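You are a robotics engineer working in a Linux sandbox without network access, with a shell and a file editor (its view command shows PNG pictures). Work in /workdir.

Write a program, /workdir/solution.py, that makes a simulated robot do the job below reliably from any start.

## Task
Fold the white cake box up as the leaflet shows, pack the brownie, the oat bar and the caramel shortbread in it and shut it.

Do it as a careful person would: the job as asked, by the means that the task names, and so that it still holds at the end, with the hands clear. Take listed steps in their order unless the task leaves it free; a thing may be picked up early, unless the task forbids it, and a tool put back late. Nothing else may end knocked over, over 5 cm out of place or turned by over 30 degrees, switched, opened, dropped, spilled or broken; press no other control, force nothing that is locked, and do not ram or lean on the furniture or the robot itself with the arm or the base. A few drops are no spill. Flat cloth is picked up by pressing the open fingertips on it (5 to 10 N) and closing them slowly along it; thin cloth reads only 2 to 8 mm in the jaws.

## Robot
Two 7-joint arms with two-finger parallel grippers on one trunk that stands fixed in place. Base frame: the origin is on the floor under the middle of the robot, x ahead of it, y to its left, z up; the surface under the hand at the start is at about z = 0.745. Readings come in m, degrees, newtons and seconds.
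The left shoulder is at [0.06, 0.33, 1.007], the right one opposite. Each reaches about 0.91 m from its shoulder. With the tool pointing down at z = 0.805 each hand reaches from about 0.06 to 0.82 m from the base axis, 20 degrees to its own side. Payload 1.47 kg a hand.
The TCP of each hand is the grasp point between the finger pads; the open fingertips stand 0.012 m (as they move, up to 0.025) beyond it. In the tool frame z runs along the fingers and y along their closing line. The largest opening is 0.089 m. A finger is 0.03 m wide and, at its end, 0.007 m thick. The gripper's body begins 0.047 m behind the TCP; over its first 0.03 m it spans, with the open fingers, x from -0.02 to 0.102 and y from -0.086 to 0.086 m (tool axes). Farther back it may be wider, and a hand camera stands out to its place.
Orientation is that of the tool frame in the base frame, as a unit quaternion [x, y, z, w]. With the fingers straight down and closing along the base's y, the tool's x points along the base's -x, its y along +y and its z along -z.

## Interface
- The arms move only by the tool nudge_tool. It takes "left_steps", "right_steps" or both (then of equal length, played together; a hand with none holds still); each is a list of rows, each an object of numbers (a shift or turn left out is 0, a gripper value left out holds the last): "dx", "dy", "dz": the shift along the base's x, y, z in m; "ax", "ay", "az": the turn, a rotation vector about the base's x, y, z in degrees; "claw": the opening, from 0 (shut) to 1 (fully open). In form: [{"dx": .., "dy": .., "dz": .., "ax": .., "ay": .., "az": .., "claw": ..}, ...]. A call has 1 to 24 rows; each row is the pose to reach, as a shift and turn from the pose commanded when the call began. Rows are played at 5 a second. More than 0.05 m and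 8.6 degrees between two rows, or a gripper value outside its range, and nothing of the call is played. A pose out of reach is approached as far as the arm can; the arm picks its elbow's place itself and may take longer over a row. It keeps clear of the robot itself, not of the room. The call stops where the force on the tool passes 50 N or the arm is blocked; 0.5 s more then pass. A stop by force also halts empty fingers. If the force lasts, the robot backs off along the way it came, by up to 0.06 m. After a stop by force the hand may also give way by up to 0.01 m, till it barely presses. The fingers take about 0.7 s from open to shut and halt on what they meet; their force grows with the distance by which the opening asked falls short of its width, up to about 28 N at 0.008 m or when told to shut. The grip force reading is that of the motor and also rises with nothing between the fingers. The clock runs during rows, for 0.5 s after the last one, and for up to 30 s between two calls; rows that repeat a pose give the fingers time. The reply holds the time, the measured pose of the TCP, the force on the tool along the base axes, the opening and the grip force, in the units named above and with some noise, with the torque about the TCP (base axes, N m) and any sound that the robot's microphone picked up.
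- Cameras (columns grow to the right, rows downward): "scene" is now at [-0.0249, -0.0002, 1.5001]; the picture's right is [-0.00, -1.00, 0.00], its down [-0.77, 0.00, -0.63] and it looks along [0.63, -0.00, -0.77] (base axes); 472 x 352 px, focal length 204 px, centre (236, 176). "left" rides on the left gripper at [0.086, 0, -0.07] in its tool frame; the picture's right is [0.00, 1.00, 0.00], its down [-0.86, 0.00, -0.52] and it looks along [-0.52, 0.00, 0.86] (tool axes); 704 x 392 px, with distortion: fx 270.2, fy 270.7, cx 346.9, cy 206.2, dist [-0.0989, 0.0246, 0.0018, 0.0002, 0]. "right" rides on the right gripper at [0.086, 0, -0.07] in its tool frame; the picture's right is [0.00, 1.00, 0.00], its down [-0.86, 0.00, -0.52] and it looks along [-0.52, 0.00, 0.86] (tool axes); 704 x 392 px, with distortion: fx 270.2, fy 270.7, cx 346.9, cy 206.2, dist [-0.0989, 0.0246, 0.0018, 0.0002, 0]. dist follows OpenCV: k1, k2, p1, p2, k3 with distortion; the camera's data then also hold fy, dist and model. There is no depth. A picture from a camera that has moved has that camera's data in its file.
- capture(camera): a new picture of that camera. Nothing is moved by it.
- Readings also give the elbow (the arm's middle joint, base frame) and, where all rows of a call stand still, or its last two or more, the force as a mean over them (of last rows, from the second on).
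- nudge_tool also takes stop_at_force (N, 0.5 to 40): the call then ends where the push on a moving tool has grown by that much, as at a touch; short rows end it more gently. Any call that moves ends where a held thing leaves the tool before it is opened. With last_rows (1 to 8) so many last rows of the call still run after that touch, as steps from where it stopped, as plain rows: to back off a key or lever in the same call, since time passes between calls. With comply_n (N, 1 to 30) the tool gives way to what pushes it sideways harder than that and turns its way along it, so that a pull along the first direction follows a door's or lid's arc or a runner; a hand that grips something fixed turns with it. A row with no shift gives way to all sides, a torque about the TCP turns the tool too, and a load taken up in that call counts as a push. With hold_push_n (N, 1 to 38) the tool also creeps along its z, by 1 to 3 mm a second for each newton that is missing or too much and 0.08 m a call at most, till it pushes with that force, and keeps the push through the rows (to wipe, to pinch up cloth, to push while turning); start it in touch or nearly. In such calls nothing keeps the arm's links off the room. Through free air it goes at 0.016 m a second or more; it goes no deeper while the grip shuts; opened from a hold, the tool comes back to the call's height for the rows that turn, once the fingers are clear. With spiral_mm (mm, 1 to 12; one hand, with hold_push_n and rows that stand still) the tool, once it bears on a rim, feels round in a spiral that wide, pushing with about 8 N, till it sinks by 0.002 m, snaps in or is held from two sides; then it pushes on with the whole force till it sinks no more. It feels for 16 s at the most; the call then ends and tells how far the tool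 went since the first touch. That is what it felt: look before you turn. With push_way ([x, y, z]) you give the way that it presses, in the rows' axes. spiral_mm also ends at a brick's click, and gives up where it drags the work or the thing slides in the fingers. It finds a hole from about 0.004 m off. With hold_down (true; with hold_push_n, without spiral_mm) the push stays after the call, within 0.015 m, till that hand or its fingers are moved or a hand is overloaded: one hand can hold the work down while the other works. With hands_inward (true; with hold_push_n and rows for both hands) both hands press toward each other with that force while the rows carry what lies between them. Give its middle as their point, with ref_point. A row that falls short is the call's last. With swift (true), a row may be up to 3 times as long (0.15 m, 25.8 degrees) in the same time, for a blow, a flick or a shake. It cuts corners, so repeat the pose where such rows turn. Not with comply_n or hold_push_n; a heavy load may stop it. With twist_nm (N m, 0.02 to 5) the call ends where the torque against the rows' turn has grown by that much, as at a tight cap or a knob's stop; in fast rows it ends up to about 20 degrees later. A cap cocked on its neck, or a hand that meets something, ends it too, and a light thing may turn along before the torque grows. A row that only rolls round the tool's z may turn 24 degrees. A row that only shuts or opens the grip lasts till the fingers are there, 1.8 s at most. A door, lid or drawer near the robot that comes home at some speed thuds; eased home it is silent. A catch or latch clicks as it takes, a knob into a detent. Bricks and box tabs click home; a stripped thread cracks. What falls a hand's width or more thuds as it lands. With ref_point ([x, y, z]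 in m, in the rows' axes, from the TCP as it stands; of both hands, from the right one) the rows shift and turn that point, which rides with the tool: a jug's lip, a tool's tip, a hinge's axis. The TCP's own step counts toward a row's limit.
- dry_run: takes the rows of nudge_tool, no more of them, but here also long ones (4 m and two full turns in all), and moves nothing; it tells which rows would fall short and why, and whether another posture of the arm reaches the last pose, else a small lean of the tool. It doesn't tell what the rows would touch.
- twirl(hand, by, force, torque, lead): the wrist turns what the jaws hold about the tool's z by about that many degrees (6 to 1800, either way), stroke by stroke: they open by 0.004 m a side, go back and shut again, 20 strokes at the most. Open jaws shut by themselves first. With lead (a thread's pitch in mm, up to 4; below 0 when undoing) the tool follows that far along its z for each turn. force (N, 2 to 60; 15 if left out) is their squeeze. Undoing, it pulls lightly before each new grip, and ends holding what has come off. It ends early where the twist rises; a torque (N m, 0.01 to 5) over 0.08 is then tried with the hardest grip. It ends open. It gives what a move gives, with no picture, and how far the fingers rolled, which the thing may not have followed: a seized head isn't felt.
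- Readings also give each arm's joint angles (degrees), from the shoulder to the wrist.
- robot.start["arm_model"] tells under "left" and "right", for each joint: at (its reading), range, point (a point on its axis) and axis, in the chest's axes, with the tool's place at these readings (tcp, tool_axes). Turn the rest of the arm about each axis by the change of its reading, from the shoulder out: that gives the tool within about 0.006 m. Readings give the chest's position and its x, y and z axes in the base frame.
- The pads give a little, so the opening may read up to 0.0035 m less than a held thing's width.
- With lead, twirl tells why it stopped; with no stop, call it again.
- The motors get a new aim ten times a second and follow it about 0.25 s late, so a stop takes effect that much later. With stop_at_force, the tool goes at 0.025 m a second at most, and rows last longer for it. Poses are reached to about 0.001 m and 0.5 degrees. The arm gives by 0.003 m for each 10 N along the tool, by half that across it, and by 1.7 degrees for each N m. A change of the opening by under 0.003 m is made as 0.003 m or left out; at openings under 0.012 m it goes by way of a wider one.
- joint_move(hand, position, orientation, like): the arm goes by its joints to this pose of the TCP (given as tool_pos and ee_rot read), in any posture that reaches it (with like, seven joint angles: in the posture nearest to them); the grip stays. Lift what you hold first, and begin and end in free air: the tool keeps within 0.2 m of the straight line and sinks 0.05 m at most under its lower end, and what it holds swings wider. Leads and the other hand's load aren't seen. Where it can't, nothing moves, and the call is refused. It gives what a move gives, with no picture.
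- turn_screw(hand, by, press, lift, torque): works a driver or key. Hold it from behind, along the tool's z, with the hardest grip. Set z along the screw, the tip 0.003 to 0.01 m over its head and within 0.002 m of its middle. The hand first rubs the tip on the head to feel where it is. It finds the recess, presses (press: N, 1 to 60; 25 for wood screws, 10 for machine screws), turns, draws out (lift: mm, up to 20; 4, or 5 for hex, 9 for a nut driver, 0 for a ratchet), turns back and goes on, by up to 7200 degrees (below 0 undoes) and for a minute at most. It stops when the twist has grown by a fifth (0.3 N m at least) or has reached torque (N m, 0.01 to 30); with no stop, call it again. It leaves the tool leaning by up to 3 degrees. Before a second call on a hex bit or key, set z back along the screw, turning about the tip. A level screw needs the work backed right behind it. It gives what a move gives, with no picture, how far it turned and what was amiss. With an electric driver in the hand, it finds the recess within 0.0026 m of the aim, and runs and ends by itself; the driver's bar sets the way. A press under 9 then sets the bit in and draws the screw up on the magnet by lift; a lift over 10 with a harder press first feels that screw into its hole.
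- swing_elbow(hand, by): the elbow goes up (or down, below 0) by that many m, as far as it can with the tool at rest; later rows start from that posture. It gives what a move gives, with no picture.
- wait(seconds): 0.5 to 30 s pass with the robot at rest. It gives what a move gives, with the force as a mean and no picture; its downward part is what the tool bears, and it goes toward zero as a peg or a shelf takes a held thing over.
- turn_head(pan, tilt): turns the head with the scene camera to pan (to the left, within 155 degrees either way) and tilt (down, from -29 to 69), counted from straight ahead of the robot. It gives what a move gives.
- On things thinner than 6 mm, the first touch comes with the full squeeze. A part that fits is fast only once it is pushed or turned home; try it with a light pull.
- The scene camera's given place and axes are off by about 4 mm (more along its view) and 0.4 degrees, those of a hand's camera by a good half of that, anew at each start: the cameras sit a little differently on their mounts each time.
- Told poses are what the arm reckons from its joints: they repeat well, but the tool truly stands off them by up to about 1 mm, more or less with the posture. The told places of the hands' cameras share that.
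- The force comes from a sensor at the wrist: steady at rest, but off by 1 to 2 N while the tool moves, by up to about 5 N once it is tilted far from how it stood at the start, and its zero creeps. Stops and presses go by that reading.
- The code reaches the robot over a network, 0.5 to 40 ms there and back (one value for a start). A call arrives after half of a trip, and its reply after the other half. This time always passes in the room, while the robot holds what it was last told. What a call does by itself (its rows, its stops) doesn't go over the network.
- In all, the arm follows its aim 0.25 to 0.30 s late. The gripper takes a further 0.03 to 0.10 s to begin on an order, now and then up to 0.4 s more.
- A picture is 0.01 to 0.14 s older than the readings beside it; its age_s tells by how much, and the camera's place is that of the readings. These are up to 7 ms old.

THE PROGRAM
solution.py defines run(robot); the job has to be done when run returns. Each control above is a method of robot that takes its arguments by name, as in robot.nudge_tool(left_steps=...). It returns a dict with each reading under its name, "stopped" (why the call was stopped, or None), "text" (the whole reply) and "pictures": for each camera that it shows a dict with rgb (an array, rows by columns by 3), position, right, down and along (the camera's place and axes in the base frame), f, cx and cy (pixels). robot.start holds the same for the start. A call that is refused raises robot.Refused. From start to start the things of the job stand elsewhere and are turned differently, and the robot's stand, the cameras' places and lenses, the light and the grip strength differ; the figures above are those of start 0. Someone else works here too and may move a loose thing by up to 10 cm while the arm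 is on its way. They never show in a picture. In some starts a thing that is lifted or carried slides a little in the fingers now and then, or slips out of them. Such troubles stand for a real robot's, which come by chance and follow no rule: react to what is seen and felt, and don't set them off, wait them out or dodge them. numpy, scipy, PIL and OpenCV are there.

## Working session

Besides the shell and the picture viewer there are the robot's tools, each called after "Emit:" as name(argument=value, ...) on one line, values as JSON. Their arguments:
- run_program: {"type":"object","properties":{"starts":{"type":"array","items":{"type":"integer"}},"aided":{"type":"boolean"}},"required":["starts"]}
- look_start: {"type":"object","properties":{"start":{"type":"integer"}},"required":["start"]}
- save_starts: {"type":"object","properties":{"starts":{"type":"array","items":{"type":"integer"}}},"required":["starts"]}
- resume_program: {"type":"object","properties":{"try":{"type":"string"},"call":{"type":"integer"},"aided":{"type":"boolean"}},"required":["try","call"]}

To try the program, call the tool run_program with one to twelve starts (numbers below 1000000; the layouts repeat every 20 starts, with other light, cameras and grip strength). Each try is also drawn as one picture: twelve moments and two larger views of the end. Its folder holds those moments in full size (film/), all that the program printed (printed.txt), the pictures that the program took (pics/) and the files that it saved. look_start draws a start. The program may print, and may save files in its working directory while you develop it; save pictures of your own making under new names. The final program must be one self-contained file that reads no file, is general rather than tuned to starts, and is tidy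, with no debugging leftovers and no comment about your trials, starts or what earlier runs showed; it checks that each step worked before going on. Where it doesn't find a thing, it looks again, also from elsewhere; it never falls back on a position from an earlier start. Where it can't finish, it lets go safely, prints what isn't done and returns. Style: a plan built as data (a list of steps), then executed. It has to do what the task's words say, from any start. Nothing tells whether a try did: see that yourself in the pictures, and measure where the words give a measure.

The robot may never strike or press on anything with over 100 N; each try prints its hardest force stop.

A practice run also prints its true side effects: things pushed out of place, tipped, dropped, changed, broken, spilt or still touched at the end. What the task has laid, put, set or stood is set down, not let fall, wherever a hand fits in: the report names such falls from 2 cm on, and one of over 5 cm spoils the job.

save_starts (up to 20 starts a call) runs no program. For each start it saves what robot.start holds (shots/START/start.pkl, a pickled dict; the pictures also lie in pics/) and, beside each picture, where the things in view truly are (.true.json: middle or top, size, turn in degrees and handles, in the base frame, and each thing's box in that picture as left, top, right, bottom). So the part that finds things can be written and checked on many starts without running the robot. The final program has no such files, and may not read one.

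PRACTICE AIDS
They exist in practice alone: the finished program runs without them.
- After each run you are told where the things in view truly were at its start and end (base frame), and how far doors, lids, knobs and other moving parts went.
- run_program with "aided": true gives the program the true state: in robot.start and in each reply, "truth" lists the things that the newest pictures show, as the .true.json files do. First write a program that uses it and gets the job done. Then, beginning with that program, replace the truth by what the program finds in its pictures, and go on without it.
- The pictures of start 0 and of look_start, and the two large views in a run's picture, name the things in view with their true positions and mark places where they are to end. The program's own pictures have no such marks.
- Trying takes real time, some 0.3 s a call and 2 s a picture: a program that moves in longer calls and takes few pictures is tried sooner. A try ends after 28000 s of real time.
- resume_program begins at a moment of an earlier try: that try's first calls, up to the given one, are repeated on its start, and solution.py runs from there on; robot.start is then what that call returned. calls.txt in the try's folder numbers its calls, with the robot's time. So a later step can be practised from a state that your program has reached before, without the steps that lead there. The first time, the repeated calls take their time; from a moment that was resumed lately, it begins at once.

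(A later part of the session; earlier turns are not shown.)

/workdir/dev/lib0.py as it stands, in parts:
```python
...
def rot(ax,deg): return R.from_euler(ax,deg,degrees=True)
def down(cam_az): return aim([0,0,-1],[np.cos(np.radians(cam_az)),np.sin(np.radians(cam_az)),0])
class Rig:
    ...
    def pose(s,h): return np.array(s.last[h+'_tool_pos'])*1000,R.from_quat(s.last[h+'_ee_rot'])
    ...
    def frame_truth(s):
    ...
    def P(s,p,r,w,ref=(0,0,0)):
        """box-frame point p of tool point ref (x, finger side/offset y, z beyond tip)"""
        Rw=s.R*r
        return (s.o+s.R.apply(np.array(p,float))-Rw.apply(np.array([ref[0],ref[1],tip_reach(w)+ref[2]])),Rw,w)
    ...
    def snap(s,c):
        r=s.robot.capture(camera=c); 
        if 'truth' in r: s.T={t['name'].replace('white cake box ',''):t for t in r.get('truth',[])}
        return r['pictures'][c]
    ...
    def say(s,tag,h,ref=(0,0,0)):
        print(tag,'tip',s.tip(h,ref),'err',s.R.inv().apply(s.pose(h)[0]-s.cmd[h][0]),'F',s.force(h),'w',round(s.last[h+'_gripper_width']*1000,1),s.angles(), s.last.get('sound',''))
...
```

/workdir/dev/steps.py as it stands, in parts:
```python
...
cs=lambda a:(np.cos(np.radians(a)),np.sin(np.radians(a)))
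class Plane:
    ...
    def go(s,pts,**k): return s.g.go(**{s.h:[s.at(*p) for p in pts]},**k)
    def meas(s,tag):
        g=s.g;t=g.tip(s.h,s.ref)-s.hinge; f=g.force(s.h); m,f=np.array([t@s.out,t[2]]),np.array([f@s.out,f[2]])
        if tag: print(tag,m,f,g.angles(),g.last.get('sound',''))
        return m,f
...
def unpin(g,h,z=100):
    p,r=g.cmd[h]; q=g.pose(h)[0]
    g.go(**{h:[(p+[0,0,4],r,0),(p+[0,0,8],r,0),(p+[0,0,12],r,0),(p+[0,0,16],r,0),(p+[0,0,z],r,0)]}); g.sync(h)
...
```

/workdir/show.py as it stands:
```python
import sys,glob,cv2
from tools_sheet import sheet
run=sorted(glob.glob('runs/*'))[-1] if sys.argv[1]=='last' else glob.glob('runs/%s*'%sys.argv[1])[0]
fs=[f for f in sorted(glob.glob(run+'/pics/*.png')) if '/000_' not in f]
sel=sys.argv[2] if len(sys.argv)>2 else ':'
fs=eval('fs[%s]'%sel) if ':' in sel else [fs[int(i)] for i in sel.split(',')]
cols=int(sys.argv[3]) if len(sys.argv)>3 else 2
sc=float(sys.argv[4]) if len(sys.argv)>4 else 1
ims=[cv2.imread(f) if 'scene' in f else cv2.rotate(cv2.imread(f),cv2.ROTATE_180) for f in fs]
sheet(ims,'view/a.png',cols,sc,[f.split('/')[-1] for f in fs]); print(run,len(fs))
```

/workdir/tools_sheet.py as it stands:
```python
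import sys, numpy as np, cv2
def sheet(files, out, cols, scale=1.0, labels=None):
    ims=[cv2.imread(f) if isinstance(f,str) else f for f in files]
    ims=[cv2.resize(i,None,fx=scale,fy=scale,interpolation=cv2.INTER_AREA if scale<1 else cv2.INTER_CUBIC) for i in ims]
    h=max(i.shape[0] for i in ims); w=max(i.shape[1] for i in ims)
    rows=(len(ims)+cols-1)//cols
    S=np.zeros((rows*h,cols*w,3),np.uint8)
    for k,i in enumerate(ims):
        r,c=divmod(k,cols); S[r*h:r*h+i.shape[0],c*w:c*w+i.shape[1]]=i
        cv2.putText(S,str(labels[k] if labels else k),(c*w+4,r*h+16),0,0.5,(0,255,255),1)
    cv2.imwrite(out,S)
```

Emit:
resume_program(try="025_start2", call=129, aided=true)

```text
start 2: the program crashed; ended at 274 s after 18 calls; force stops 1, the hardest at 50 N; side effects: cake box is still touched; cake box inner is still touched; picture: runs/026_start2/film.png
truly, at the start (base frame, m): white cake box middle [0.518, 0.152, 0.746], turned -1.0 degrees; brownie middle [0.614, -0.191, 0.765], turned 131.0 degrees; white cake box inside top [0.518, 0.153, 0.748], turned -1.0 degrees; oat bar middle [0.542, -0.245, 0.764], turned 124.0 degrees; caramel shortbread middle [0.469, -0.298, 0.764], turned 129.0 degrees; white cake box left side middle [0.406, 0.154, 0.746], turned to 0.0 degrees (shut 90.0, open 0.0); white cake box left front ear middle [0.403, 0.036, 0.746], turned to -0.0 degrees (shut 90.0, open 0.0); white cake box front wall middle [0.515, 0.034, 0.746], turned to -0.0 degrees (shut 90.0, open 0.0); white cake box wall top middle [0.515, 0.005, 0.746], turned to -0.0 degrees (shut 90.0, open 0.0); white cake box inner wall middle [0.514, -0.023, 0.746], turned to 0.0 degrees (shut 90.0, open 0.0); white cake box left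 back ear middle [0.408, 0.271, 0.746], turned to 0.0 degrees (shut 90.0, open 0.0); white cake box back wall middle [0.52, 0.269, 0.746], turned to -0.0 degrees (shut 90.0, open 0.0); white cake box right side middle [0.63, 0.149, 0.746], turned to 0.0 degrees (shut 90.0, open 0.0); serving slate middle [0.542, -0.245, 0.749], turned 127.0 degrees; white cake box right front ear middle [0.627, 0.032, 0.746], turned to -0.0 degrees (shut 90.0, open 0.0); white cake box right back ear middle [0.632, 0.266, 0.746], turned to 0.0 degrees (shut 90.0, open 0.0)
truly, at the end (base frame, m): white cake box middle [0.513, 0.15, 0.746], turned -1.0 degrees; brownie middle [0.614, -0.191, 0.765], turned 131.0 degrees; white cake box inside top [0.513, 0.152, 0.748], turned -1.0 degrees; oat bar middle [0.542, -0.245, 0.764], turned 124.0 degrees; caramel shortbread middle [0.469, -0.298, 0.764], turned 129.0 degrees; white cake box inner wall middle [0.512, 0.051, 0.795], turned to 45.9 degrees (shut 90.0, open 0.0); white cake box wall top middle [0.512, 0.025, 0.786], turned to 74.8 degrees (shut 90.0, open 0.0); white cake box back wall middle [0.515, 0.267, 0.746], turned to -0.0 degrees (shut 90.0, open 0.0); white cake box front wall middle [0.512, 0.041, 0.765], turned to 46.3 degrees (shut 90.0, open 0.0); white cake box right front ear middle [0.569, 0.062, 0.772], turned to 90.8 degrees (shut 90.0, open 0.0); white cake box left front ear middle [0.455, 0.063, 0.772], turned to 91.0 degrees (shut 90.0, open 0.0); white cake box right side middle [0.6, 0.149, 0.772], turned to 89.9 degrees (shut 90.0, open 0.0); white cake box right back ear middle [0.619, 0.259, 0.772], turned to -39.1 degrees (shut 90.0, open 0.0); white cake box left side middle [0.427, 0.151, 0.772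], turned to 89.9 degrees (shut 90.0, open 0.0); white cake box left back ear middle [0.41, 0.262, 0.772], turned to -39.7 degrees (shut 90.0, open 0.0); white cake box lid middle [0.516, 0.379, 0.746], turned to -0.0 degrees (shut 90.0, open 0.0)
truly, parts that move: white cake box left side turns from 90 (shut) to 0 (open) degrees: 0 at the start, 0 to 90 on the way, 89.9 at the end; white cake box left front ear turns from 90 (shut) to 0 (open) degrees: -0 at the start, -0 to 107.3 on the way, 91 at the end; white cake box front wall turns from 90 (shut) to 0 (open) degrees: -0 at the start, -0 to 88.8 on the way, 46.3 at the end; white cake box wall top turns from 90 (shut) to 0 (open) degrees: -0 at the start, -0 to 96 on the way, 74.8 at the end; white cake box inner wall turns from 90 (shut) to 0 (open) degrees: 0 at the start, 0 to 84.3 on the way, 45.9 at the end; white cake box left back ear turns from 90 (shut) to 0 (open) degrees: 0 at the start, -39.8 to 0 on the way, -39.7 at the end; white cake box back wall turns from 90 (shut) to 0 (open) degrees: -0 at the start, -0 to 0.3 on the way, -0 at the end; white cake box right side turns from 90 (shut) to 0 (open) degrees: 0 at the start, 0 to 90 on the way, 89.9 at the end
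] -1 t0 
fw 80 tip [   0.4 -110.1   80.6] err [ 0.3 -0.4  0.7] F [-0.4  0.1  0. ] w 60.3 FW=50 IW=48 LS=90 RS=90 WT=54 | [0 0 1] -1 t0 
fw 90 tip [  0.5 -96.5  76.4] err [ 0.4 -0.1  1. ] F [-0.1  0.1  0.1] w 60.3 FW=50 IW=48 LS=90 RS=90 WT=54 | [0 0 1] -1 t0 
b 65 tip [  0.1 -96.3  75.9] err [0.  0.1 0.5] F [-0.5 -0.1  0.1] w 60.3 FW=50 IW=48 LS=90 RS=90 WT=54 | [0 0 1] -1 t0 
b 75 tip [  0.  -94.4  70.3] err [-0.  -0.4  0.6] F [-0.4  0.3 -0.3] w 60.3 FW=50 IW=48 LS=90 RS=90 WT=54 | [0 0 1] -1 t0 
level tip [ -0.4 -81.6  61.9] err [-0.4 -0.   0.9] F [-0.4 -0.   0.1] w 51.9 FW=50 IW=48 LS=90 RS=90 WT=54 | [0 0 1] -1 t0 
psi 10 tip [  0.2 -78.9  54.4] err [ 0.2 -0.4  1. ] F [-0.5 -0.2  1.6] w 51.9 FW=49 IW=50 LS=90 RS=90 WT=60 | [0 0 1] -1 t0 
   grip 0.5
psi 20 tip [  0.3 -77.3  51.6] err [ 0.2 -0.7  5.1] F [-2.6 -2.1  7.7] w 45.2 FW=53 IW=53 LS=90 RS=90 WT=66 | [0 0 1] -1 t0 
   grip 1.9
psi 30 tip [  0.5 -79.   51.1] err [ 0.5 -3.8 10.8] F [ -8.9 -11.3  19.1] w 40.0 FW=53 IW=48 LS=90 RS=90 WT=71 | [0 0 1] -1 t0 
   grip 7.5
psi 40 tip [  0.7 -78.9  50.9] err [ 0.7 -2.2 16.3] F [-11.  -11.2  27.2] w 39.1 FW=53 IW=42 LS=90 RS=90 WT=76 | [0 0 1] -1 t0 
   grip 8.6
psi 50 tip [  1.1 -80.3  50.7] err [ 1.1 -1.9 21.3] F [-13.2 -13.2  35.2] w 34.5 FW=53 IW=36 LS=90 RS=90 WT=81 | [1 0 1] -1 t0 
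   grip 10.4
psi 60 tip [  1.4 -82.2  50.7] err [ 1.3 -1.5 25.7] F [-15.2 -15.   41.2] w 29.9 FW=54 IW=32 LS=90 RS=90 WT=85 | [1 1 1] -1 t0 
   grip 10.1
  NOTE ['stopped in row 3 (right hand): the force on the tool passed its limit at 50 N (the readings are from after the stop); the commanded pose is now the measured one']
Traceback (most recent call last):
  File "solution.py", line 208, in run
    roll(g,h,65)
    ~~~~^^^^^^^^
  File "solution.py", line 201, in roll
    g.go(**{h:[at(-(2+6*psi/90)-36*c,np.interp(psi,(10,30),(12,1.5)),60-6*psi/90-36*s)]},step=2); g.say(f'psi {psi}',h); print('   grip',g.last[h+'_grasp_force'])
    ~~~~^^^^^^^^^^^^^^^^^^^^^^^^^^^^^^^^^^^^^^^^^^^^^^^^^^^^^^^^^^^^^^^^^^^^^^^^^^^^^^^^^^^^^^^^
  File "solution.py", line 76, in go
    raise RuntimeError(why)
RuntimeError: stopped in row 3 (right hand): the force on the tool passed its limit at 50 N (the readings are from after the stop); the commanded pose is now the measured one
```

```bash
cd /workdir; cat > dev/e5.py <<'E'
def flap_pt(fw,wt,iw,rho):
    e=lambda a:np.array([-cs(a)[0],cs(a)[1]])
    return np.array([-91.5,1.5])+51.2*e(fw)+6.6*e(fw+wt)+rho*e(fw+wt+iw)+1.5*e(fw+wt+iw-90)
def run(robot):
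    g=Rig(robot); g.snap('left'); g.snap('right'); g.frame_truth(); g.w['right']=0; g.w['left']=0
    h='right'; g.show=('FW','WT','IW','LS','RS')
    g.go(right=[g.P([0,-215,105],down(-90),0),g.P([0,-200,105],down(0),45)]); g.say('start',h)
    def at(fw,wt,iw,rho,th,w=None,gap=0.5):
        I=flap_pt(fw,wt,iw,rho)
        if w is None: w=(I[0]+93+gap)/cs(th)[0]
        back=7 if fw+wt+iw<180-th else 0
        return g.P([0,*I],rot('x',th)*down(0),w,(0,-w/2-back,0))
    g.go(right=[at(25,8,30,60,30,45),at(25,8,30,22,30,45)]); g.say('behind',h)
    for fw in (45,60,75,90): g.go(right=[at(fw,12,32,22,30,45)],step=8); g.say(f'fw {fw}',h)
    off=np.zeros(3)
    for a in [(90,20,38,20,30,42),(90,30,42,19,30,36),(90,40,45,18,30),(90,50,48,18,28),(90,60,50,18,25),(90,70,52,18,20),(90,76,58,18,15),(90,80,66,19,10),(90,84,74,22,5),(90,88,82,26,0),(90,90,90,30,0)]:
        p,r,w=at(*a)
        g.go(**{h:[(p+off,r,w)]},step=2)
        e=p-g.pose(h)[0]; off+=0.7*e
        g.say(f'{a} e {e}',h)
    g.go(**{h:[(p,r,0)]*3}); g.say('pinch',h); g.snap('left')
    g.go(**{h:[(p,r,w) for w in (12,16,20,30,40)]}); g.say('open',h)
    g.go(**{h:[(p+[0,0,100],r,70)]}); g.snap(h); g.say('free',h)
E
cat dev/lib0.py dev/steps.py dev/e5.py > solution.py
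```

```text
(no output)
```

Emit:
resume_program(try="023_start2", call=99, aided=true)

```text
start 2: the program ran to its end; ended at 258 s after 25 calls; force stops 0; side effects: cake box is still touched; picture: runs/027_start2/film.png
truly, at the start (base frame, m): white cake box middle [0.518, 0.152, 0.746], turned -1.0 degrees; brownie middle [0.614, -0.191, 0.765], turned 131.0 degrees; white cake box inside top [0.518, 0.153, 0.748], turned -1.0 degrees; oat bar middle [0.542, -0.245, 0.764], turned 124.0 degrees; caramel shortbread middle [0.469, -0.298, 0.764], turned 129.0 degrees; white cake box left side middle [0.406, 0.154, 0.746], turned to 0.0 degrees (shut 90.0, open 0.0); white cake box left front ear middle [0.403, 0.036, 0.746], turned to -0.0 degrees (shut 90.0, open 0.0); white cake box front wall middle [0.515, 0.034, 0.746], turned to -0.0 degrees (shut 90.0, open 0.0); white cake box wall top middle [0.515, 0.005, 0.746], turned to -0.0 degrees (shut 90.0, open 0.0); white cake box inner wall middle [0.514, -0.023, 0.746], turned to 0.0 degrees (shut 90.0, open 0.0); white cake box left back ear middle [0.408, 0.271, 0.746], turned to 0.0 degrees (shut 90.0, open 0.0); white cake box back wall middle [0.52, 0.269, 0.746], turned to -0.0 degrees (shut 90.0, open 0.0); white cake box right side middle [0.63, 0.149, 0.746], turned to 0.0 degrees (shut 90.0, open 0.0); serving slate middle [0.542, -0.245, 0.749], turned 127.0 degrees; white cake box right front ear middle [0.627, 0.032, 0.746], turned to -0.0 degrees (shut 90.0, open 0.0); white cake box right back ear middle [0.632, 0.266, 0.746], turned to 0.0 degrees (shut 90.0, open 0.0)
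truly, at the end (base frame, m): white cake box middle [0.513, 0.148, 0.746], turned 0.0 degrees; brownie middle [0.614, -0.191, 0.765], turned 131.0 degrees; white cake box inside top [0.513, 0.149, 0.748], turned 0.0 degrees; oat bar middle [0.542, -0.245, 0.764], turned 124.0 degrees; caramel shortbread middle [0.469, -0.298, 0.764], turned 129.0 degrees; white cake box back wall middle [0.513, 0.265, 0.747], turned to 0.3 degrees (shut 90.0, open 0.0); white cake box inner wall middle [0.512, 0.042, 0.808], turned to 75.5 degrees (shut 90.0, open 0.0); white cake box right side middle [0.6, 0.147, 0.772], turned to 88.0 degrees (shut 90.0, open 0.0); white cake box right back ear middle [0.618, 0.258, 0.771], turned to -39.1 degrees (shut 90.0, open 0.0); white cake box wall top middle [0.512, 0.023, 0.79], turned to 15.8 degrees (shut 90.0, open 0.0); white cake box left side middle [0.425, 0.148, 0.772], turned to 88.0 degrees (shut 90.0, open 0.0); white cake box left back ear middle [0.407, 0.258, 0.771], turned to -39.8 degrees (shut 90.0, open 0.0); white cake box front wall middle [0.512, 0.04, 0.767], turned to 51.9 degrees (shut 90.0, open 0.0); white cake box right front ear middle [0.57, 0.058, 0.773], turned to 87.1 degrees (shut 90.0, open 0.0); white cake box left front ear middle [0.454, 0.058, 0.773], turned to 87.2 degrees (shut 90.0, open 0.0); white cake box lid middle [0.514, 0.377, 0.747], turned to -0.3 degrees (shut 90.0, open 0.0)
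truly, parts that move: white cake box left side turns from 90 (shut) to 0 (open) degrees: 0 at the start, 0 to 161.3 on the way, 88 at the end; white cake box left front ear turns from 90 (shut) to 0 (open) degrees: -0 at the start, -78.8 to 157.1 on the way, 87.2 at the end; white cake box front wall turns from 90 (shut) to 0 (open) degrees: -0 at the start, -0 to 90.5 on the way, 51.9 at the end; white cake box wall top turns from 90 (shut) to 0 (open) degrees: -0 at the start, -0 to 34.6 on the way, 15.8 at the end; white cake box inner wall turns from 90 (shut) to 0 (open) degrees: 0 at the start, 0 to 124.8 on the way, 75.5 at the end; white cake box left back ear turns from 90 (shut) to 0 (open) degrees: 0 at the start, -78.8 to 0.1 on the way, -39.8 at the end; white cake box back wall turns from 90 (shut) to 0 (open) degrees: -0 at the start, -0 to 0.3 on the way, 0.3 at the end; white cake box right side turns from 90 (shut) to 0 (open) degrees: 0 at the start, 0 to 160.8 on the way, 88 at the end
IW=54 LS=87 RS=86 WT=14 | [0 0 1] 0 t0 
fw 75 tip [   0.9 -122.3   63.2] err [ 0.9 -0.8  0.2] F [-0.6 -1.8  2.9] w 47.6 FW=39 IW=56 LS=87 RS=86 WT=14 | [0 0 1] 0 t0 
fw 90 tip [   0.7 -103.3   62.7] err [ 0.7 -1.8  1.2] F [-1.1 -2.6  4.8] w 46.4 FW=53 IW=72 LS=87 RS=86 WT=17 | [0 0 1] 0 t0 
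(90, 20, 38, 20, 30, 42) e [-0.7  0.6 -2.3] tip [  0.8 -98.   59.4] err [ 0.7 -0.6  2.3] F [-2.1 -2.6  5.2] w 44.1 FW=63 IW=78 LS=87 RS=86 WT=17 | [0 0 1] 0 t0 
(90, 30, 42, 19, 30, 36) e [-1.3 -0.5 -0.7] tip [  1.4 -85.8  57.6] err [1.8 0.1 2.3] F [-0.5 -1.8  5.7] w 38.3 FW=78 IW=76 LS=87 RS=86 WT=15 | [0 0 1] 0 t0 
(90, 40, 45, 18, 30) e [-1.4 -0.2 -2.4] tip [  1.5 -81.1  56.4] err [2.8 0.1 4.5] F [-0.5 -1.4  8.1] w 29.9 FW=82 IW=78 LS=87 RS=86 WT=15 | [0 0 1] 0 t0 
(90, 50, 48, 18, 28) e [-1.1 -0.2 -2.4] tip [  1.4 -80.7  51.9] err [3.5 0.3 6.2] F [ 1.1 -0.8  8.7] w 31.3 FW=84 IW=86 LS=87 RS=86 WT=16 | [0 0 1] 0 t0 
(90, 60, 50, 18, 25) e [-1.  -0.7  0.2] tip [  1.3 -80.1  45.5] err [4.2 1.  5.2] F [ 2.3 -0.1  7.7] w 32.5 FW=86 IW=101 LS=87 RS=86 WT=16 | [0 0 1] 0 t0 
(90, 70, 52, 18, 20) e [-0.8  0.1 -1. ] tip [  1.1 -81.2  43.5] err [4.6 0.7 6.3] F [2.9 0.  7.9] w 29.3 FW=88 IW=110 LS=87 RS=86 WT=16 | [0 0 1] 0 t0 
(90, 76, 58, 18, 15) e [-0.9 -0.3 -0.5] tip [  1.1 -81.8  40.7] err [5.3 1.  6.5] F [3.  0.4 8.6] w 28.7 FW=90 IW=119 LS=87 RS=86 WT=16 | [0 0 1] 0 t0 
(90, 80, 66, 19, 10) e [-0.9 -0.4 -2.6] tip [  1.2 -82.7  40. ] err [5.9 1.3 8.9] F [ 3.4 -0.3 11.3] w 28.7 FW=90 IW=124 LS=87 RS=86 WT=16 | [0 0 1] 0 t0 
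(90, 84, 74, 22, 5) e [-0.6 -0.3 -6. ] tip [  1.  -83.8  39.1] err [ 6.2  1.4 14.2] F [-0.8 -4.7 21.1] w 28.7 FW=90 IW=125 LS=87 RS=86 WT=20 | [0 0 1] 0 t0 
(90, 88, 82, 26, 0) e [ 0.6 -2.7  1.5] tip [ -0.2 -83.1  26.7] err [ 5.5  4.1 10.9] F [ 2.7  1.2 13.7] w 33.9 FW=90 IW=124 LS=87 RS=87 WT=33 | [-1  0  1] 0 t0 
(90, 90, 90, 30, 0) e [ 0.7 -4.4 -2. ] tip [ -0.4 -83.5  25.2] err [ 4.9  7.7 13.4] F [ 4.4  6.  15.3] w 33.9 FW=90 IW=124 LS=87 RS=87 WT=34 | [-1  0  1] 0 t0 
pinch tip [ -0.6 -83.9  25.1] err [-0.8  4.3  1.9] F [0.6 4.7 2.8] w 33.9 FW=90 IW=124 LS=87 RS=87 WT=35 | [-1  0  1] 0 t0 
  NOTE ['stopped in row 1 (right hand): the held thing left the tool; the commanded pose is now the measured one']
open tip [ -0.7 -85.   27.5] err [-0.9  3.2  3.3] F [-2.1  3.2  5.3] w 44.4 FW=89 IW=121 LS=88 RS=88 WT=26 | [ 0 -2  1] 0 t0 
free tip [  0.4 -88.9 129.5] err [ 0.4 -0.5  0.2] F [-0.7 -0.   0.4] w 70.5 FW=52 IW=76 LS=88 RS=88 WT=16 | [ 0 -2  1] 0 t0
```

```bash
cd /workdir; head -8 runs/027_start2/printed.txt; tail -8 runs/027_start2/calls.txt; cat > dev/e5.py <<'E'
def run(robot):
    g=Rig(robot); g.snap('left'); g.snap('right'); g.frame_truth(); g.w['right']=0; g.w['left']=0
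    h='right'; g.show=('FW','WT','IW','LS','RS')
    def say(t): g.say(t,h); print('    grip',g.last[h+'_grasp_force'],g.last[h+'_moment'])
    say('start'); p,r=g.cmd[h]
    g.go(right=[(p,r,0)]*5); say('again')
    for k in (2,4,6):
        g.go(right=[(p+[0,k,0],r,0)]*3); say(f'y+{k}'); g.snap(h)
E
cat dev/lib0.py dev/steps.py dev/e5.py > solution.py
```

```text
frame [512.6 150.  745. ] -0.43
start tip [   0.9 -200.2  103.6] err [ 0.9 -0.2 -1.3] F [-0.3 -0.1  0. ] w 44.7 FW=32 IW=20 LS=87 RS=86 WT=4 | [0 0 1] 0 t0 
behind tip [   0.7 -181.8   31.4] err [ 0.6 -1.5  0.4] F [-1.1 -3.2  3.4] w 45.5 FW=2 IW=55 LS=87 RS=86 WT=15 | [0 0 1] 0 t0 
fw 45 tip [   0.6 -160.5   50.4] err [ 0.5 -1.7 -0.2] F [-1.5 -2.3  2.7] w 46.7 FW=19 IW=53 LS=87 RS=86 WT=14 | [0 0 1] 0 t0 
fw 60 tip [   0.9 -141.8   59.7] err [ 0.8 -0.9  0.3] F [-0.9 -2.   2.6] w 47.3 FW=30 IW=54 LS=87 RS=86 WT=14 | [0 0 1] 0 t0 
fw 75 tip [   0.9 -122.3   63.2] err [ 0.9 -0.8  0.2] F [-0.6 -1.8  2.9] w 47.6 FW=39 IW=56 LS=87 RS=86 WT=14 | [0 0 1] 0 t0 
fw 90 tip [   0.7 -103.3   62.7] err [ 0.7 -1.8  1.2] F [-1.1 -2.6  4.8] w 46.4 FW=53 IW=72 LS=87 RS=86 WT=17 | [0 0 1] 0 t0 
(90, 20, 38, 20, 30, 42) e [-0.7  0.6 -2.3] tip [  0.8 -98.   59.4] err [ 0.7 -0.6  2.3] F [-2.1 -2.6  5.2] w 44.1 FW=63 IW=78 LS=87 RS=86 WT=17 | [0 0 1] 0 t0 
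117 237.0 s nudge_tool
118 238.2 s nudge_tool
119 239.3 s nudge_tool
120 239.3 s capture
121 240.7 s nudge_tool
122 256.6 s nudge_tool
123 257.9 s nudge_tool
124 257.9 s capture
```

Emit:
resume_program(try="027_start2", call=119, aided=true)

```text
start 2: the program ran to its end; ended at 244 s after 9 calls; force stops 0; side effects: cake box is still touched; cake box inner is still touched; picture: runs/028_start2/film.png
truly, at the start (base frame, m): white cake box middle [0.518, 0.152, 0.746], turned -1.0 degrees; brownie middle [0.614, -0.191, 0.765], turned 131.0 degrees; white cake box inside top [0.518, 0.153, 0.748], turned -1.0 degrees; oat bar middle [0.542, -0.245, 0.764], turned 124.0 degrees; caramel shortbread middle [0.469, -0.298, 0.764], turned 129.0 degrees; white cake box left side middle [0.406, 0.154, 0.746], turned to 0.0 degrees (shut 90.0, open 0.0); white cake box left front ear middle [0.403, 0.036, 0.746], turned to -0.0 degrees (shut 90.0, open 0.0); white cake box front wall middle [0.515, 0.034, 0.746], turned to -0.0 degrees (shut 90.0, open 0.0); white cake box wall top middle [0.515, 0.005, 0.746], turned to -0.0 degrees (shut 90.0, open 0.0); white cake box inner wall middle [0.514, -0.023, 0.746], turned to 0.0 degrees (shut 90.0, open 0.0); white cake box left back ear middle [0.408, 0.271, 0.746], turned to 0.0 degrees (shut 90.0, open 0.0); white cake box back wall middle [0.52, 0.269, 0.746], turned to -0.0 degrees (shut 90.0, open 0.0); white cake box right side middle [0.63, 0.149, 0.746], turned to 0.0 degrees (shut 90.0, open 0.0); serving slate middle [0.542, -0.245, 0.749], turned 127.0 degrees; white cake box right front ear middle [0.627, 0.032, 0.746], turned to -0.0 degrees (shut 90.0, open 0.0); white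 cake box right back ear middle [0.632, 0.266, 0.746], turned to 0.0 degrees (shut 90.0, open 0.0)
truly, at the end (base frame, m): white cake box middle [0.512, 0.149, 0.746], turned 0.0 degrees; brownie middle [0.614, -0.191, 0.765], turned 131.0 degrees; white cake box inside top [0.512, 0.151, 0.748], turned 0.0 degrees; oat bar middle [0.542, -0.245, 0.764], turned 124.0 degrees; caramel shortbread middle [0.469, -0.298, 0.764], turned 129.0 degrees; white cake box wall top middle [0.512, 0.06, 0.801], turned to 31.3 degrees (shut 90.0, open 0.0); white cake box inner wall middle [0.512, 0.072, 0.78], turned to 123.8 degrees (shut 90.0, open 0.0); white cake box front wall middle [0.512, 0.058, 0.772], turned to 90.0 degrees (shut 90.0, open 0.0); white cake box back wall middle [0.513, 0.267, 0.747], turned to 0.3 degrees (shut 90.0, open 0.0); white cake box left front ear middle [0.453, 0.061, 0.773], turned to 89.6 degrees (shut 90.0, open 0.0); white cake box right front ear middle [0.57, 0.061, 0.773], turned to 89.6 degrees (shut 90.0, open 0.0); white cake box right side middle [0.6, 0.149, 0.772], turned to 87.2 degrees (shut 90.0, open 0.0); white cake box right back ear middle [0.619, 0.259, 0.771], turned to -39.2 degrees (shut 90.0, open 0.0); white cake box left side middle [0.425, 0.15, 0.772], turned to 87.2 degrees (shut 90.0, open 0.0); white cake box left back ear middle [0.407, 0.26, 0.771], turned to -39.8 degrees (shut 90.0, open 0.0); white cake box lid middle [0.514, 0.379, 0.747], turned to -0.3 degrees (shut 90.0, open 0.0)
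truly, parts that move: white cake box left side turns from 90 (shut) to 0 (open) degrees: 0 at the start, 0 to 87.2 on the way, 87.2 at the end; white cake box left front ear turns from 90 (shut) to 0 (open) degrees: -0 at the start, -0 to 90.4 on the way, 89.6 at the end; white cake box front wall turns from 90 (shut) to 0 (open) degrees: -0 at the start, -0 to 90.5 on the way, 90 at the end; white cake box wall top turns from 90 (shut) to 0 (open) degrees: -0 at the start, -0 to 34.6 on the way, 31.3 at the end; white cake box inner wall turns from 90 (shut) to 0 (open) degrees: 0 at the start, 0 to 124.8 on the way, 123.8 at the end; white cake box left back ear turns from 90 (shut) to 0 (open) degrees: 0 at the start, -39.8 to 0 on the way, -39.8 at the end; white cake box back wall turns from 90 (shut) to 0 (open) degrees: -0 at the start, -0 to 0.3 on the way, 0.3 at the end; white cake box right side turns from 90 (shut) to 0 (open) degrees: 0 at the start, 0 to 87.2 on the way, 87.2 at the end
frame [512.4 149.6 745. ] -0.35
start tip [ -0.4 -83.1  25.1] err [0. 0. 0.] F [0.6 4.7 2.8] w 33.9 FW=90 IW=124 LS=87 RS=87 WT=35 | [0 0 1] 0 t0 
    grip 10.5 [0.13, -0.07, -0.04]
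again tip [ -0.4 -83.3  25.1] err [ 0.  -0.2  0. ] F [0.3 4.5 2.8] w 33.9 FW=90 IW=124 LS=87 RS=87 WT=35 | [ 0 -1  1] 0 t0 
    grip 11.3 [0.11, -0.07, -0.03]
y+2 tip [ -0.3 -82.8  24.9] err [ 0.2 -1.6 -0.2] F [-0.9  2.   3.8] w 33.9 FW=90 IW=124 LS=87 RS=87 WT=34 | [ 0 -1  1] 0 t0 
    grip 10.8 [0.08, 0.01, 0.0]
y+4 tip [  0.1 -81.3  24.2] err [ 0.6 -2.1 -0.9] F [-0.6  1.4  3.6] w 33.9 FW=90 IW=124 LS=87 RS=87 WT=32 | [ 0 -1  1] 0 t0 
    grip 10.6 [0.04, -0.06, 0.0]
y+6 tip [  0.1 -80.7  24.1] err [ 0.6 -3.4 -1. ] F [-0.7  1.3  2.8] w 33.9 FW=90 IW=124 LS=87 RS=87 WT=31 | [ 0 -1  1] 0 t0 
    grip 10.6 [0.06, -0.06, 0.0]
```

```bash
cd /workdir; python3 show.py last -4: 2 1.3
```

```text
runs/028_start2 4
```

View /workdir/view/a.png

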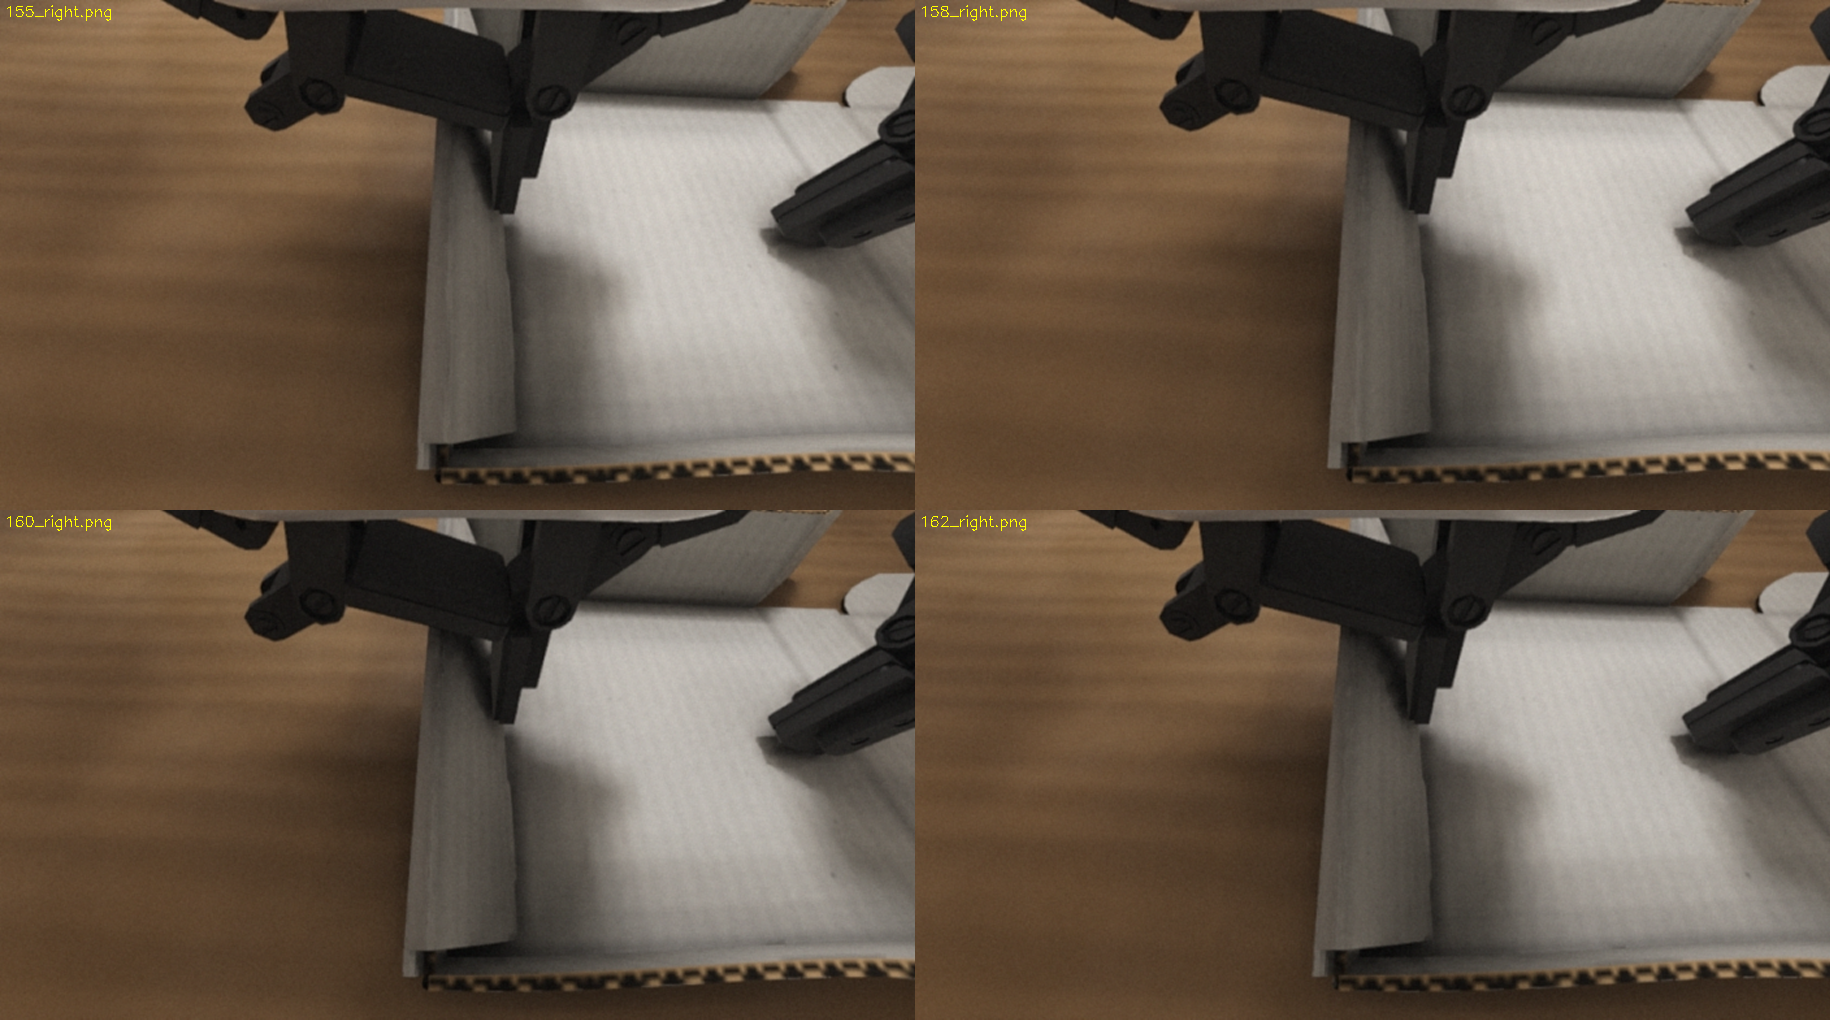

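```bash
cd /workdir
cat >> dev/steps.py <<'E'
def flap_pt(fw,wt,iw,rho):
    e=lambda a:np.array([-cs(a)[0],cs(a)[1]])
    return np.array([-91.5,1.5])+51.2*e(fw)+6.6*e(fw+wt)+rho*e(fw+wt+iw)+1.5*e(fw+wt+iw-90)
E
cat > dev/e5.py <<'E'
def run(robot):
    g=Rig(robot); g.snap('left'); g.snap('right'); g.frame_truth(); g.w['right']=0; g.w['left']=0
    h='right'; g.show=('FW','WT','IW','LS','RS')
    r=rot('x',-1.5)*down(-90)
    p=Plane(g,h,(0,0),(0,1),r,0,(-15,0,0))
    p.go([(-91.5-L*cs(a)[0],L*cs(a)[1]-10) for a in range(15,70,10) for L in[np.interp(a,(5,25),(105,101))]],step=10); p.meas('up')
    for fw in (45,60,75,90): p.go([flap_pt(fw,15,38,15)],step=8); p.meas(f'fw {fw}')
    off=np.zeros(2)
    for wt in (25,35,45,55,60,60):
        q=flap_pt(90,wt,36,15); p.go([q+off],step=2); m,f=p.meas(f'wt {wt} {q}'); off+=0.8*(q-m)
    p.go([flap_pt(90,30,36,15),flap_pt(75,25,30,15),flap_pt(40,25,25,15),(-150,120)],step=8); p.meas('free')
E
cat dev/lib0.py dev/steps.py dev/e5.py > solution.py
```

```text
(no output)
```

Emit:
resume_program(try="023_start2", call=98, aided=true)

```text
start 2: the program ran to its end; ended at 228 s after 14 calls; force stops 0; side effects: cake box is still touched; picture: runs/029_start2/film.png
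truly, at the start (base frame, m): white cake box middle [0.518, 0.152, 0.746], turned -1.0 degrees; brownie middle [0.614, -0.191, 0.765], turned 131.0 degrees; white cake box inside top [0.518, 0.153, 0.748], turned -1.0 degrees; oat bar middle [0.542, -0.245, 0.764], turned 124.0 degrees; caramel shortbread middle [0.469, -0.298, 0.764], turned 129.0 degrees; white cake box left side middle [0.406, 0.154, 0.746], turned to 0.0 degrees (shut 90.0, open 0.0); white cake box left front ear middle [0.403, 0.036, 0.746], turned to -0.0 degrees (shut 90.0, open 0.0); white cake box front wall middle [0.515, 0.034, 0.746], turned to -0.0 degrees (shut 90.0, open 0.0); white cake box wall top middle [0.515, 0.005, 0.746], turned to -0.0 degrees (shut 90.0, open 0.0); white cake box inner wall middle [0.514, -0.023, 0.746], turned to 0.0 degrees (shut 90.0, open 0.0); white cake box left back ear middle [0.408, 0.271, 0.746], turned to 0.0 degrees (shut 90.0, open 0.0); white cake box back wall middle [0.52, 0.269, 0.746], turned to -0.0 degrees (shut 90.0, open 0.0); white cake box right side middle [0.63, 0.149, 0.746], turned to 0.0 degrees (shut 90.0, open 0.0); serving slate middle [0.542, -0.245, 0.749], turned 127.0 degrees; white cake box right front ear middle [0.627, 0.032, 0.746], turned to -0.0 degrees (shut 90.0, open 0.0); white cake box right back ear middle [0.632, 0.266, 0.746], turned to 0.0 degrees (shut 90.0, open 0.0)
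truly, at the end (base frame, m): white cake box middle [0.513, 0.15, 0.746], turned 0.0 degrees; brownie middle [0.614, -0.191, 0.765], turned 131.0 degrees; white cake box inside top [0.513, 0.152, 0.748], turned 0.0 degrees; oat bar middle [0.542, -0.245, 0.764], turned 124.0 degrees; caramel shortbread middle [0.469, -0.298, 0.764], turned 129.0 degrees; white cake box back wall middle [0.513, 0.267, 0.747], turned to 0.3 degrees (shut 90.0, open 0.0); white cake box inner wall middle [0.512, 0.017, 0.811], turned to 43.2 degrees (shut 90.0, open 0.0); white cake box right side middle [0.601, 0.149, 0.772], turned to 86.4 degrees (shut 90.0, open 0.0); white cake box right back ear middle [0.619, 0.26, 0.771], turned to -39.2 degrees (shut 90.0, open 0.0); white cake box wall top middle [0.512, 0.018, 0.783], turned to 6.7 degrees (shut 90.0, open 0.0); white cake box left side middle [0.425, 0.151, 0.772], turned to 86.7 degrees (shut 90.0, open 0.0); white cake box left back ear middle [0.407, 0.261, 0.771], turned to -39.8 degrees (shut 90.0, open 0.0); white cake box front wall middle [0.512, 0.039, 0.764], turned to 41.7 degrees (shut 90.0, open 0.0); white cake box right front ear middle [0.571, 0.06, 0.774], turned to 87.1 degrees (shut 90.0, open 0.0); white cake box left front ear middle [0.453, 0.061, 0.774], turned to 87.2 degrees (shut 90.0, open 0.0); white cake box lid middle [0.514, 0.379, 0.747], turned to -0.3 degrees (shut 90.0, open 0.0)
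truly, parts that move: white cake box left side turns from 90 (shut) to 0 (open) degrees: 0 at the start, 0 to 161.3 on the way, 86.7 at the end; white cake box left front ear turns from 90 (shut) to 0 (open) degrees: -0 at the start, -78.8 to 157.1 on the way, 87.2 at the end; white cake box front wall turns from 90 (shut) to 0 (open) degrees: -0 at the start, -0 to 85.1 on the way, 41.7 at the end; white cake box wall top turns from 90 (shut) to 0 (open) degrees: -0 at the start, -0 to 18.1 on the way, 6.7 at the end; white cake box inner wall turns from 90 (shut) to 0 (open) degrees: 0 at the start, 0 to 81.1 on the way, 43.2 at the end; white cake box left back ear turns from 90 (shut) to 0 (open) degrees: 0 at the start, -78.8 to 0.1 on the way, -39.8 at the end; white cake box back wall turns from 90 (shut) to 0 (open) degrees: -0 at the start, -0 to 0.3 on the way, 0.3 at the end; white cake box right side turns from 90 (shut) to 0 (open) degrees: 0 at the start, 0 to 160.8 on the way, 86.4 at the end
frame [512.7 150.3 745. ] -0.37
up [-134.8   82. ] [-2.1 -0.1] FW=39 IW=39 LS=87 RS=86 WT=14 | [0 0 1] 0 t0 
fw 45 [-131.7   60.9] [-4.5  4.4] FW=34 IW=56 LS=87 RS=86 WT=18 | [0 0 1] 0 t0 
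fw 60 [-114.7   68.9] [-3.4  3.3] FW=49 IW=57 LS=87 RS=86 WT=18 | [0 0 1] 0 t0 
fw 75 [-95.9  73.3] [-2.   3.8] FW=65 IW=55 LS=87 RS=86 WT=17 | [0 0 1] 0 t0 
fw 90 [-77.1  72. ] [-1.2  3.5] FW=80 IW=56 LS=87 RS=86 WT=17 | [0 0 1] 0 t0 
wt 25 [-76.3  67.3] [-74.1  71.1] [-0.6  4.7] FW=83 IW=56 LS=87 RS=86 WT=16 | [0 0 1] 0 t0 
wt 35 [-74.   64.4] [-72.6  66.5] [0.3 5.3] FW=82 IW=67 LS=87 RS=86 WT=17 | [0 0 1] 0 t0 
wt 45 [-72.3  61.2] [-72.1  60.6] [0.2 4.4] FW=82 IW=80 LS=87 RS=86 WT=17 | [0 0 1] 0 t0 
wt 55 [-71.1  57.7] [-71.6  60.1] [-0.5  7.7] FW=82 IW=81 LS=87 RS=86 WT=17 | [0 0 1] 0 t0 
wt 60 [-70.7  55.9] [-68.6  59.7] [-0.8 12.8] FW=85 IW=79 LS=87 RS=86 WT=17 | [0 0 1] 0 t0 
wt 60 [-70.7  55.9] [-69.9  59.7] [-0.9 16.7] FW=84 IW=80 LS=87 RS=86 WT=17 | [0 0 1] 0 t0 
free [-150.2  119.7] [0.2 0.1] FW=42 IW=43 LS=87 RS=86 WT=7 | [0 0 1] 0 t0
```

```bash
cd /workdir; head -48 runs/023_start2/printed.txt | cut -c1-170
```

```text
frame [517.8 151.6 745. ] -1.13
jump right None [36.9, 12.9, -5.6, 102.5, 1.4, 64.9, 121.7] [ 0.1 -0.4  0.3]
jump left None [9.8, -0.7, -6.4, 119.3, 0.1, 61.6, 2.2] [0.2 0.4 0.2]
frame [518.  151.6 745. ] -1.24
 hold 2 tip [  1.4 -13.3   7.9] err [1.1 1.4 0.8] F [-5.  -0.7 25.6] w 0.0  | [1 1 1] -1 t0 
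frame [519.  152.6 745. ] -1.13
loaded 3 [49.8  0.5] [11.3  1.3]  | [-1  0  1] -1 t0 
arc [44.4 23.3] [11.4  0.1] RS=27 | [-1  0  1] -1 t0 
released [56.4 16.5] [ 0.1 -0.3] RS=8 | [-1  0  1] -1 t0 
under [49.1  2.3] [2.8 0.4] RS=9 | [-1  0  1] -1 t0 
push [41.2 23.7] [ 4.8 -2.6] RS=35 | [-1  0  1] -1 t0 
push [ 6.1 41.5] [3.9 2.2] RS=83 | [-1  0  1] -1 t0 
over 2 [-35.   14.4] [14.6 13. ] RFE=-75 RS=160 | [-1  0  1] -1 t0 
 free [16.  37.8] [-0.1 -0.1] RFE=-36 RS=86 | [-1  0  1] -1 t0 
over 0 [-37.7  15.3] [12.3 16.1] RFE=-76 RS=161 | [-1  0  1] -1 t0 
 free [15.6 37.1] [-0.2 -0.3] RFE=-38 RS=89 | [-1  0  1] -1 t0 
over 0 [-37.9  15.1] [11.1 17.3] RFE=-77 RS=161 | [-1  0  1] -1 t0 
 free [16.1 37.4] [-0.1  0.2] RFE=-39 RS=91 | [-1  0  1] -1 t0 
 hold 2 tip [ 1.8 15.   7.3] err [ 1.  -0.   0.3] F [ 5.3  0.1 26.4] w 0.0 RFE=-39 RS=91 | [ 0 -4  1] -1 t0 
frame [518.9 149.  745. ] -0.75
loaded 2 [50.5  0.9] [12.   3.3]  | [0 0 1] -1 t0 
arc [45.8 21.8] [15.   1.2] LS=24 | [0 0 1] -1 t0 
released [56.2 15.4] [0.  0.1] LS=7 | [0 0 1] -1 t0 
under [49.9  1.5] [4.5 0.5] LS=6 | [0 0 1] -1 t0 
push [44.9 21.6] [ 6.9 -2. ] LS=28 | [0 0 1] -1 t0 
push [ 4.9 40.5] [3.9 1.7] LS=85 | [0 0 1] -1 t0 
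over 1 [-37.4  15.3] [13.  19.6] LFE=-78 LS=161 | [0 0 1] -1 t0 
 free [15.9 38.5] [ 0.1 -0.1] LFE=-37 LS=83 | [0 0 1] -1 t0 
over 0 [-37.8  15.4] [14.6 22.3] LFE=-79 LS=161 | [0 0 1] -1 t0 
 free [16.1 37.8] [0.1 0.2] LFE=-38 LS=87 | [0 0 1] -1 t0 
over 0 [-37.6  15.3] [15.  21.7] LFE=-79 LS=161 | [0 0 1] -1 t0 
 free [16.  38.5] [-0.1  0. ] LFE=-40 LS=90 | [0 0 1] -1 t0 
 hold 3 tip [ 1.7 59.7  7.3] err [ 1.1 -0.5  0.3] F [ 0.4  3.5 23.9] w 0.0 LFE=-40 LS=89 | [-7  1  1] -1 t0 
frame [512.  149.7 745. ] -0.72
gripped tip [ -99.7 -132.5   34.3] err [ 0.5 -0.1  0.7] F [-1.2 -0.8  1.8] w 3.2 LFE=-15 LS=88 | [0 0 1] -1 t0 
twist tip [-70.2 -46.4  36.1] err [ 2.3 -1.2  1.1] F [ 1.3 -1.8  1.8] w 3.5 LFE=157 LS=86 | [0 0 1] -1 t0 
twist tip [-70.  -46.2  36.1] err [ 2.4 -1.1  1.1] F [ 1.2 -2.4  2.5] w 3.5 LFE=157 LS=86 | [ 0 -1  1] -1 t0 
twist tip [-70.2 -46.1  36. ] err [ 2.2 -1.   1. ] F [ 2.2 -2.2  1.8] w 3.5 LFE=157 LS=86 | [ 0 -1  1] -1 t0 
free tip [-47.  -91.9 106.3] err [-0.8 -0.4 -0.4] F [-0.3 -0.  -0.6] w 24.1 LFE=86 LS=87 | [ 0 -1  1] -1 t0 
gripped tip [ 100.3 -132.6   33.7] err [0.1 0.1 0.1] F [-0.4 -1.5  0. ] w 3.2 RFE=-16 RS=88 | [ 0 -1  1] -1 t0 
twist tip [ 70.5 -48.6  35.6] err [-1.7 -3.4  0.6] F [ -5.3 -10.1   4.8] w 3.5 RFE=156 RS=86 | [ 0 -1  1] -1 t0 
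twist tip [ 70.8 -47.9  35.5] err [-1.4 -2.7  0.5] F [-4.6 -9.6  4.5] w 3.5 RFE=157 RS=86 | [ 0 -1  1] -1 t0 
twist tip [ 71.  -47.5  35.5] err [-1.3 -2.4  0.5] F [-4.1 -8.6  4.6] w 3.5 RFE=157 RS=86 | [ 0 -1  1] -1 t0 
free tip [ 46.1 -91.5 107.1] err [ 0.  -0.   0.4] F [-0.4  0.2  0.2] w 24.1 RFE=86 RS=86 | [ 0 -1  1] -1 t0 
frame [511.9 149.  745. ] -0.75
loaded 3 [52.2  0.2] [11.1  2.7] LFE=86 LS=87 RFE=86 RS=86 | [0 0 1] -1 t0 
arc [24.7 40.5] [5.  2.8] IW=47 LFE=86 LS=87 RFE=86 RS=86 WT=17 | [1 1 1] 0 t0 
released [59.  34.8] [-0.1  0. ] IW=20 LFE=86 LS=87 RFE=86 RS=86 WT=4 | [1 1 1] 0 t0 
```

```bash
cd /workdir
cat > dev/e5.py <<'E'
def run(robot):
    g=Rig(robot); g.snap('left'); g.snap('right'); g.frame_truth(); g.w['right']=0; g.w['left']=0
    h='left'; g.show=('FW','WT','IW','LS','RS')
    unpin(g,'left',80); g.say('unpinned',h)
    p,r=g.cmd['right']; g.go(right=[(p,r,12)]*3); g.say('loose','right'); print(g.last['right_grasp_force'])
    r=rot('y',-10)*rot('x',-25)*down(90)
    g.go(left=[g.P([-62,0,85],r,0),g.P([-62,-84,80],r,0)]); g.say('above',h); g.snap('left'); g.snap('scene')
    for z in (60,56,52,48,44,40):
        g.go(left=[g.P([-62,-84,z],r,0)],step=3); g.say(f'z {z}',h)
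    p,rr=g.cmd['right']; g.go(right=[(p,rr,0)]*3); g.say('pinch','right'); g.snap('left')
    g.go(left=[g.P([-62,-84,80],r,0),g.P([-62,60,100],r,0)]); g.say('off',h)
    g.go(right=[(p,rr,w) for w in (12,16,20,30,40)]); g.say('open','right')
    g.go(right=[(p+[0,0,100],rr,70)]); g.snap('right'); g.say('free','right')
E
cat dev/lib0.py dev/steps.py dev/e5.py > solution.py
```

```text
(no output)
```

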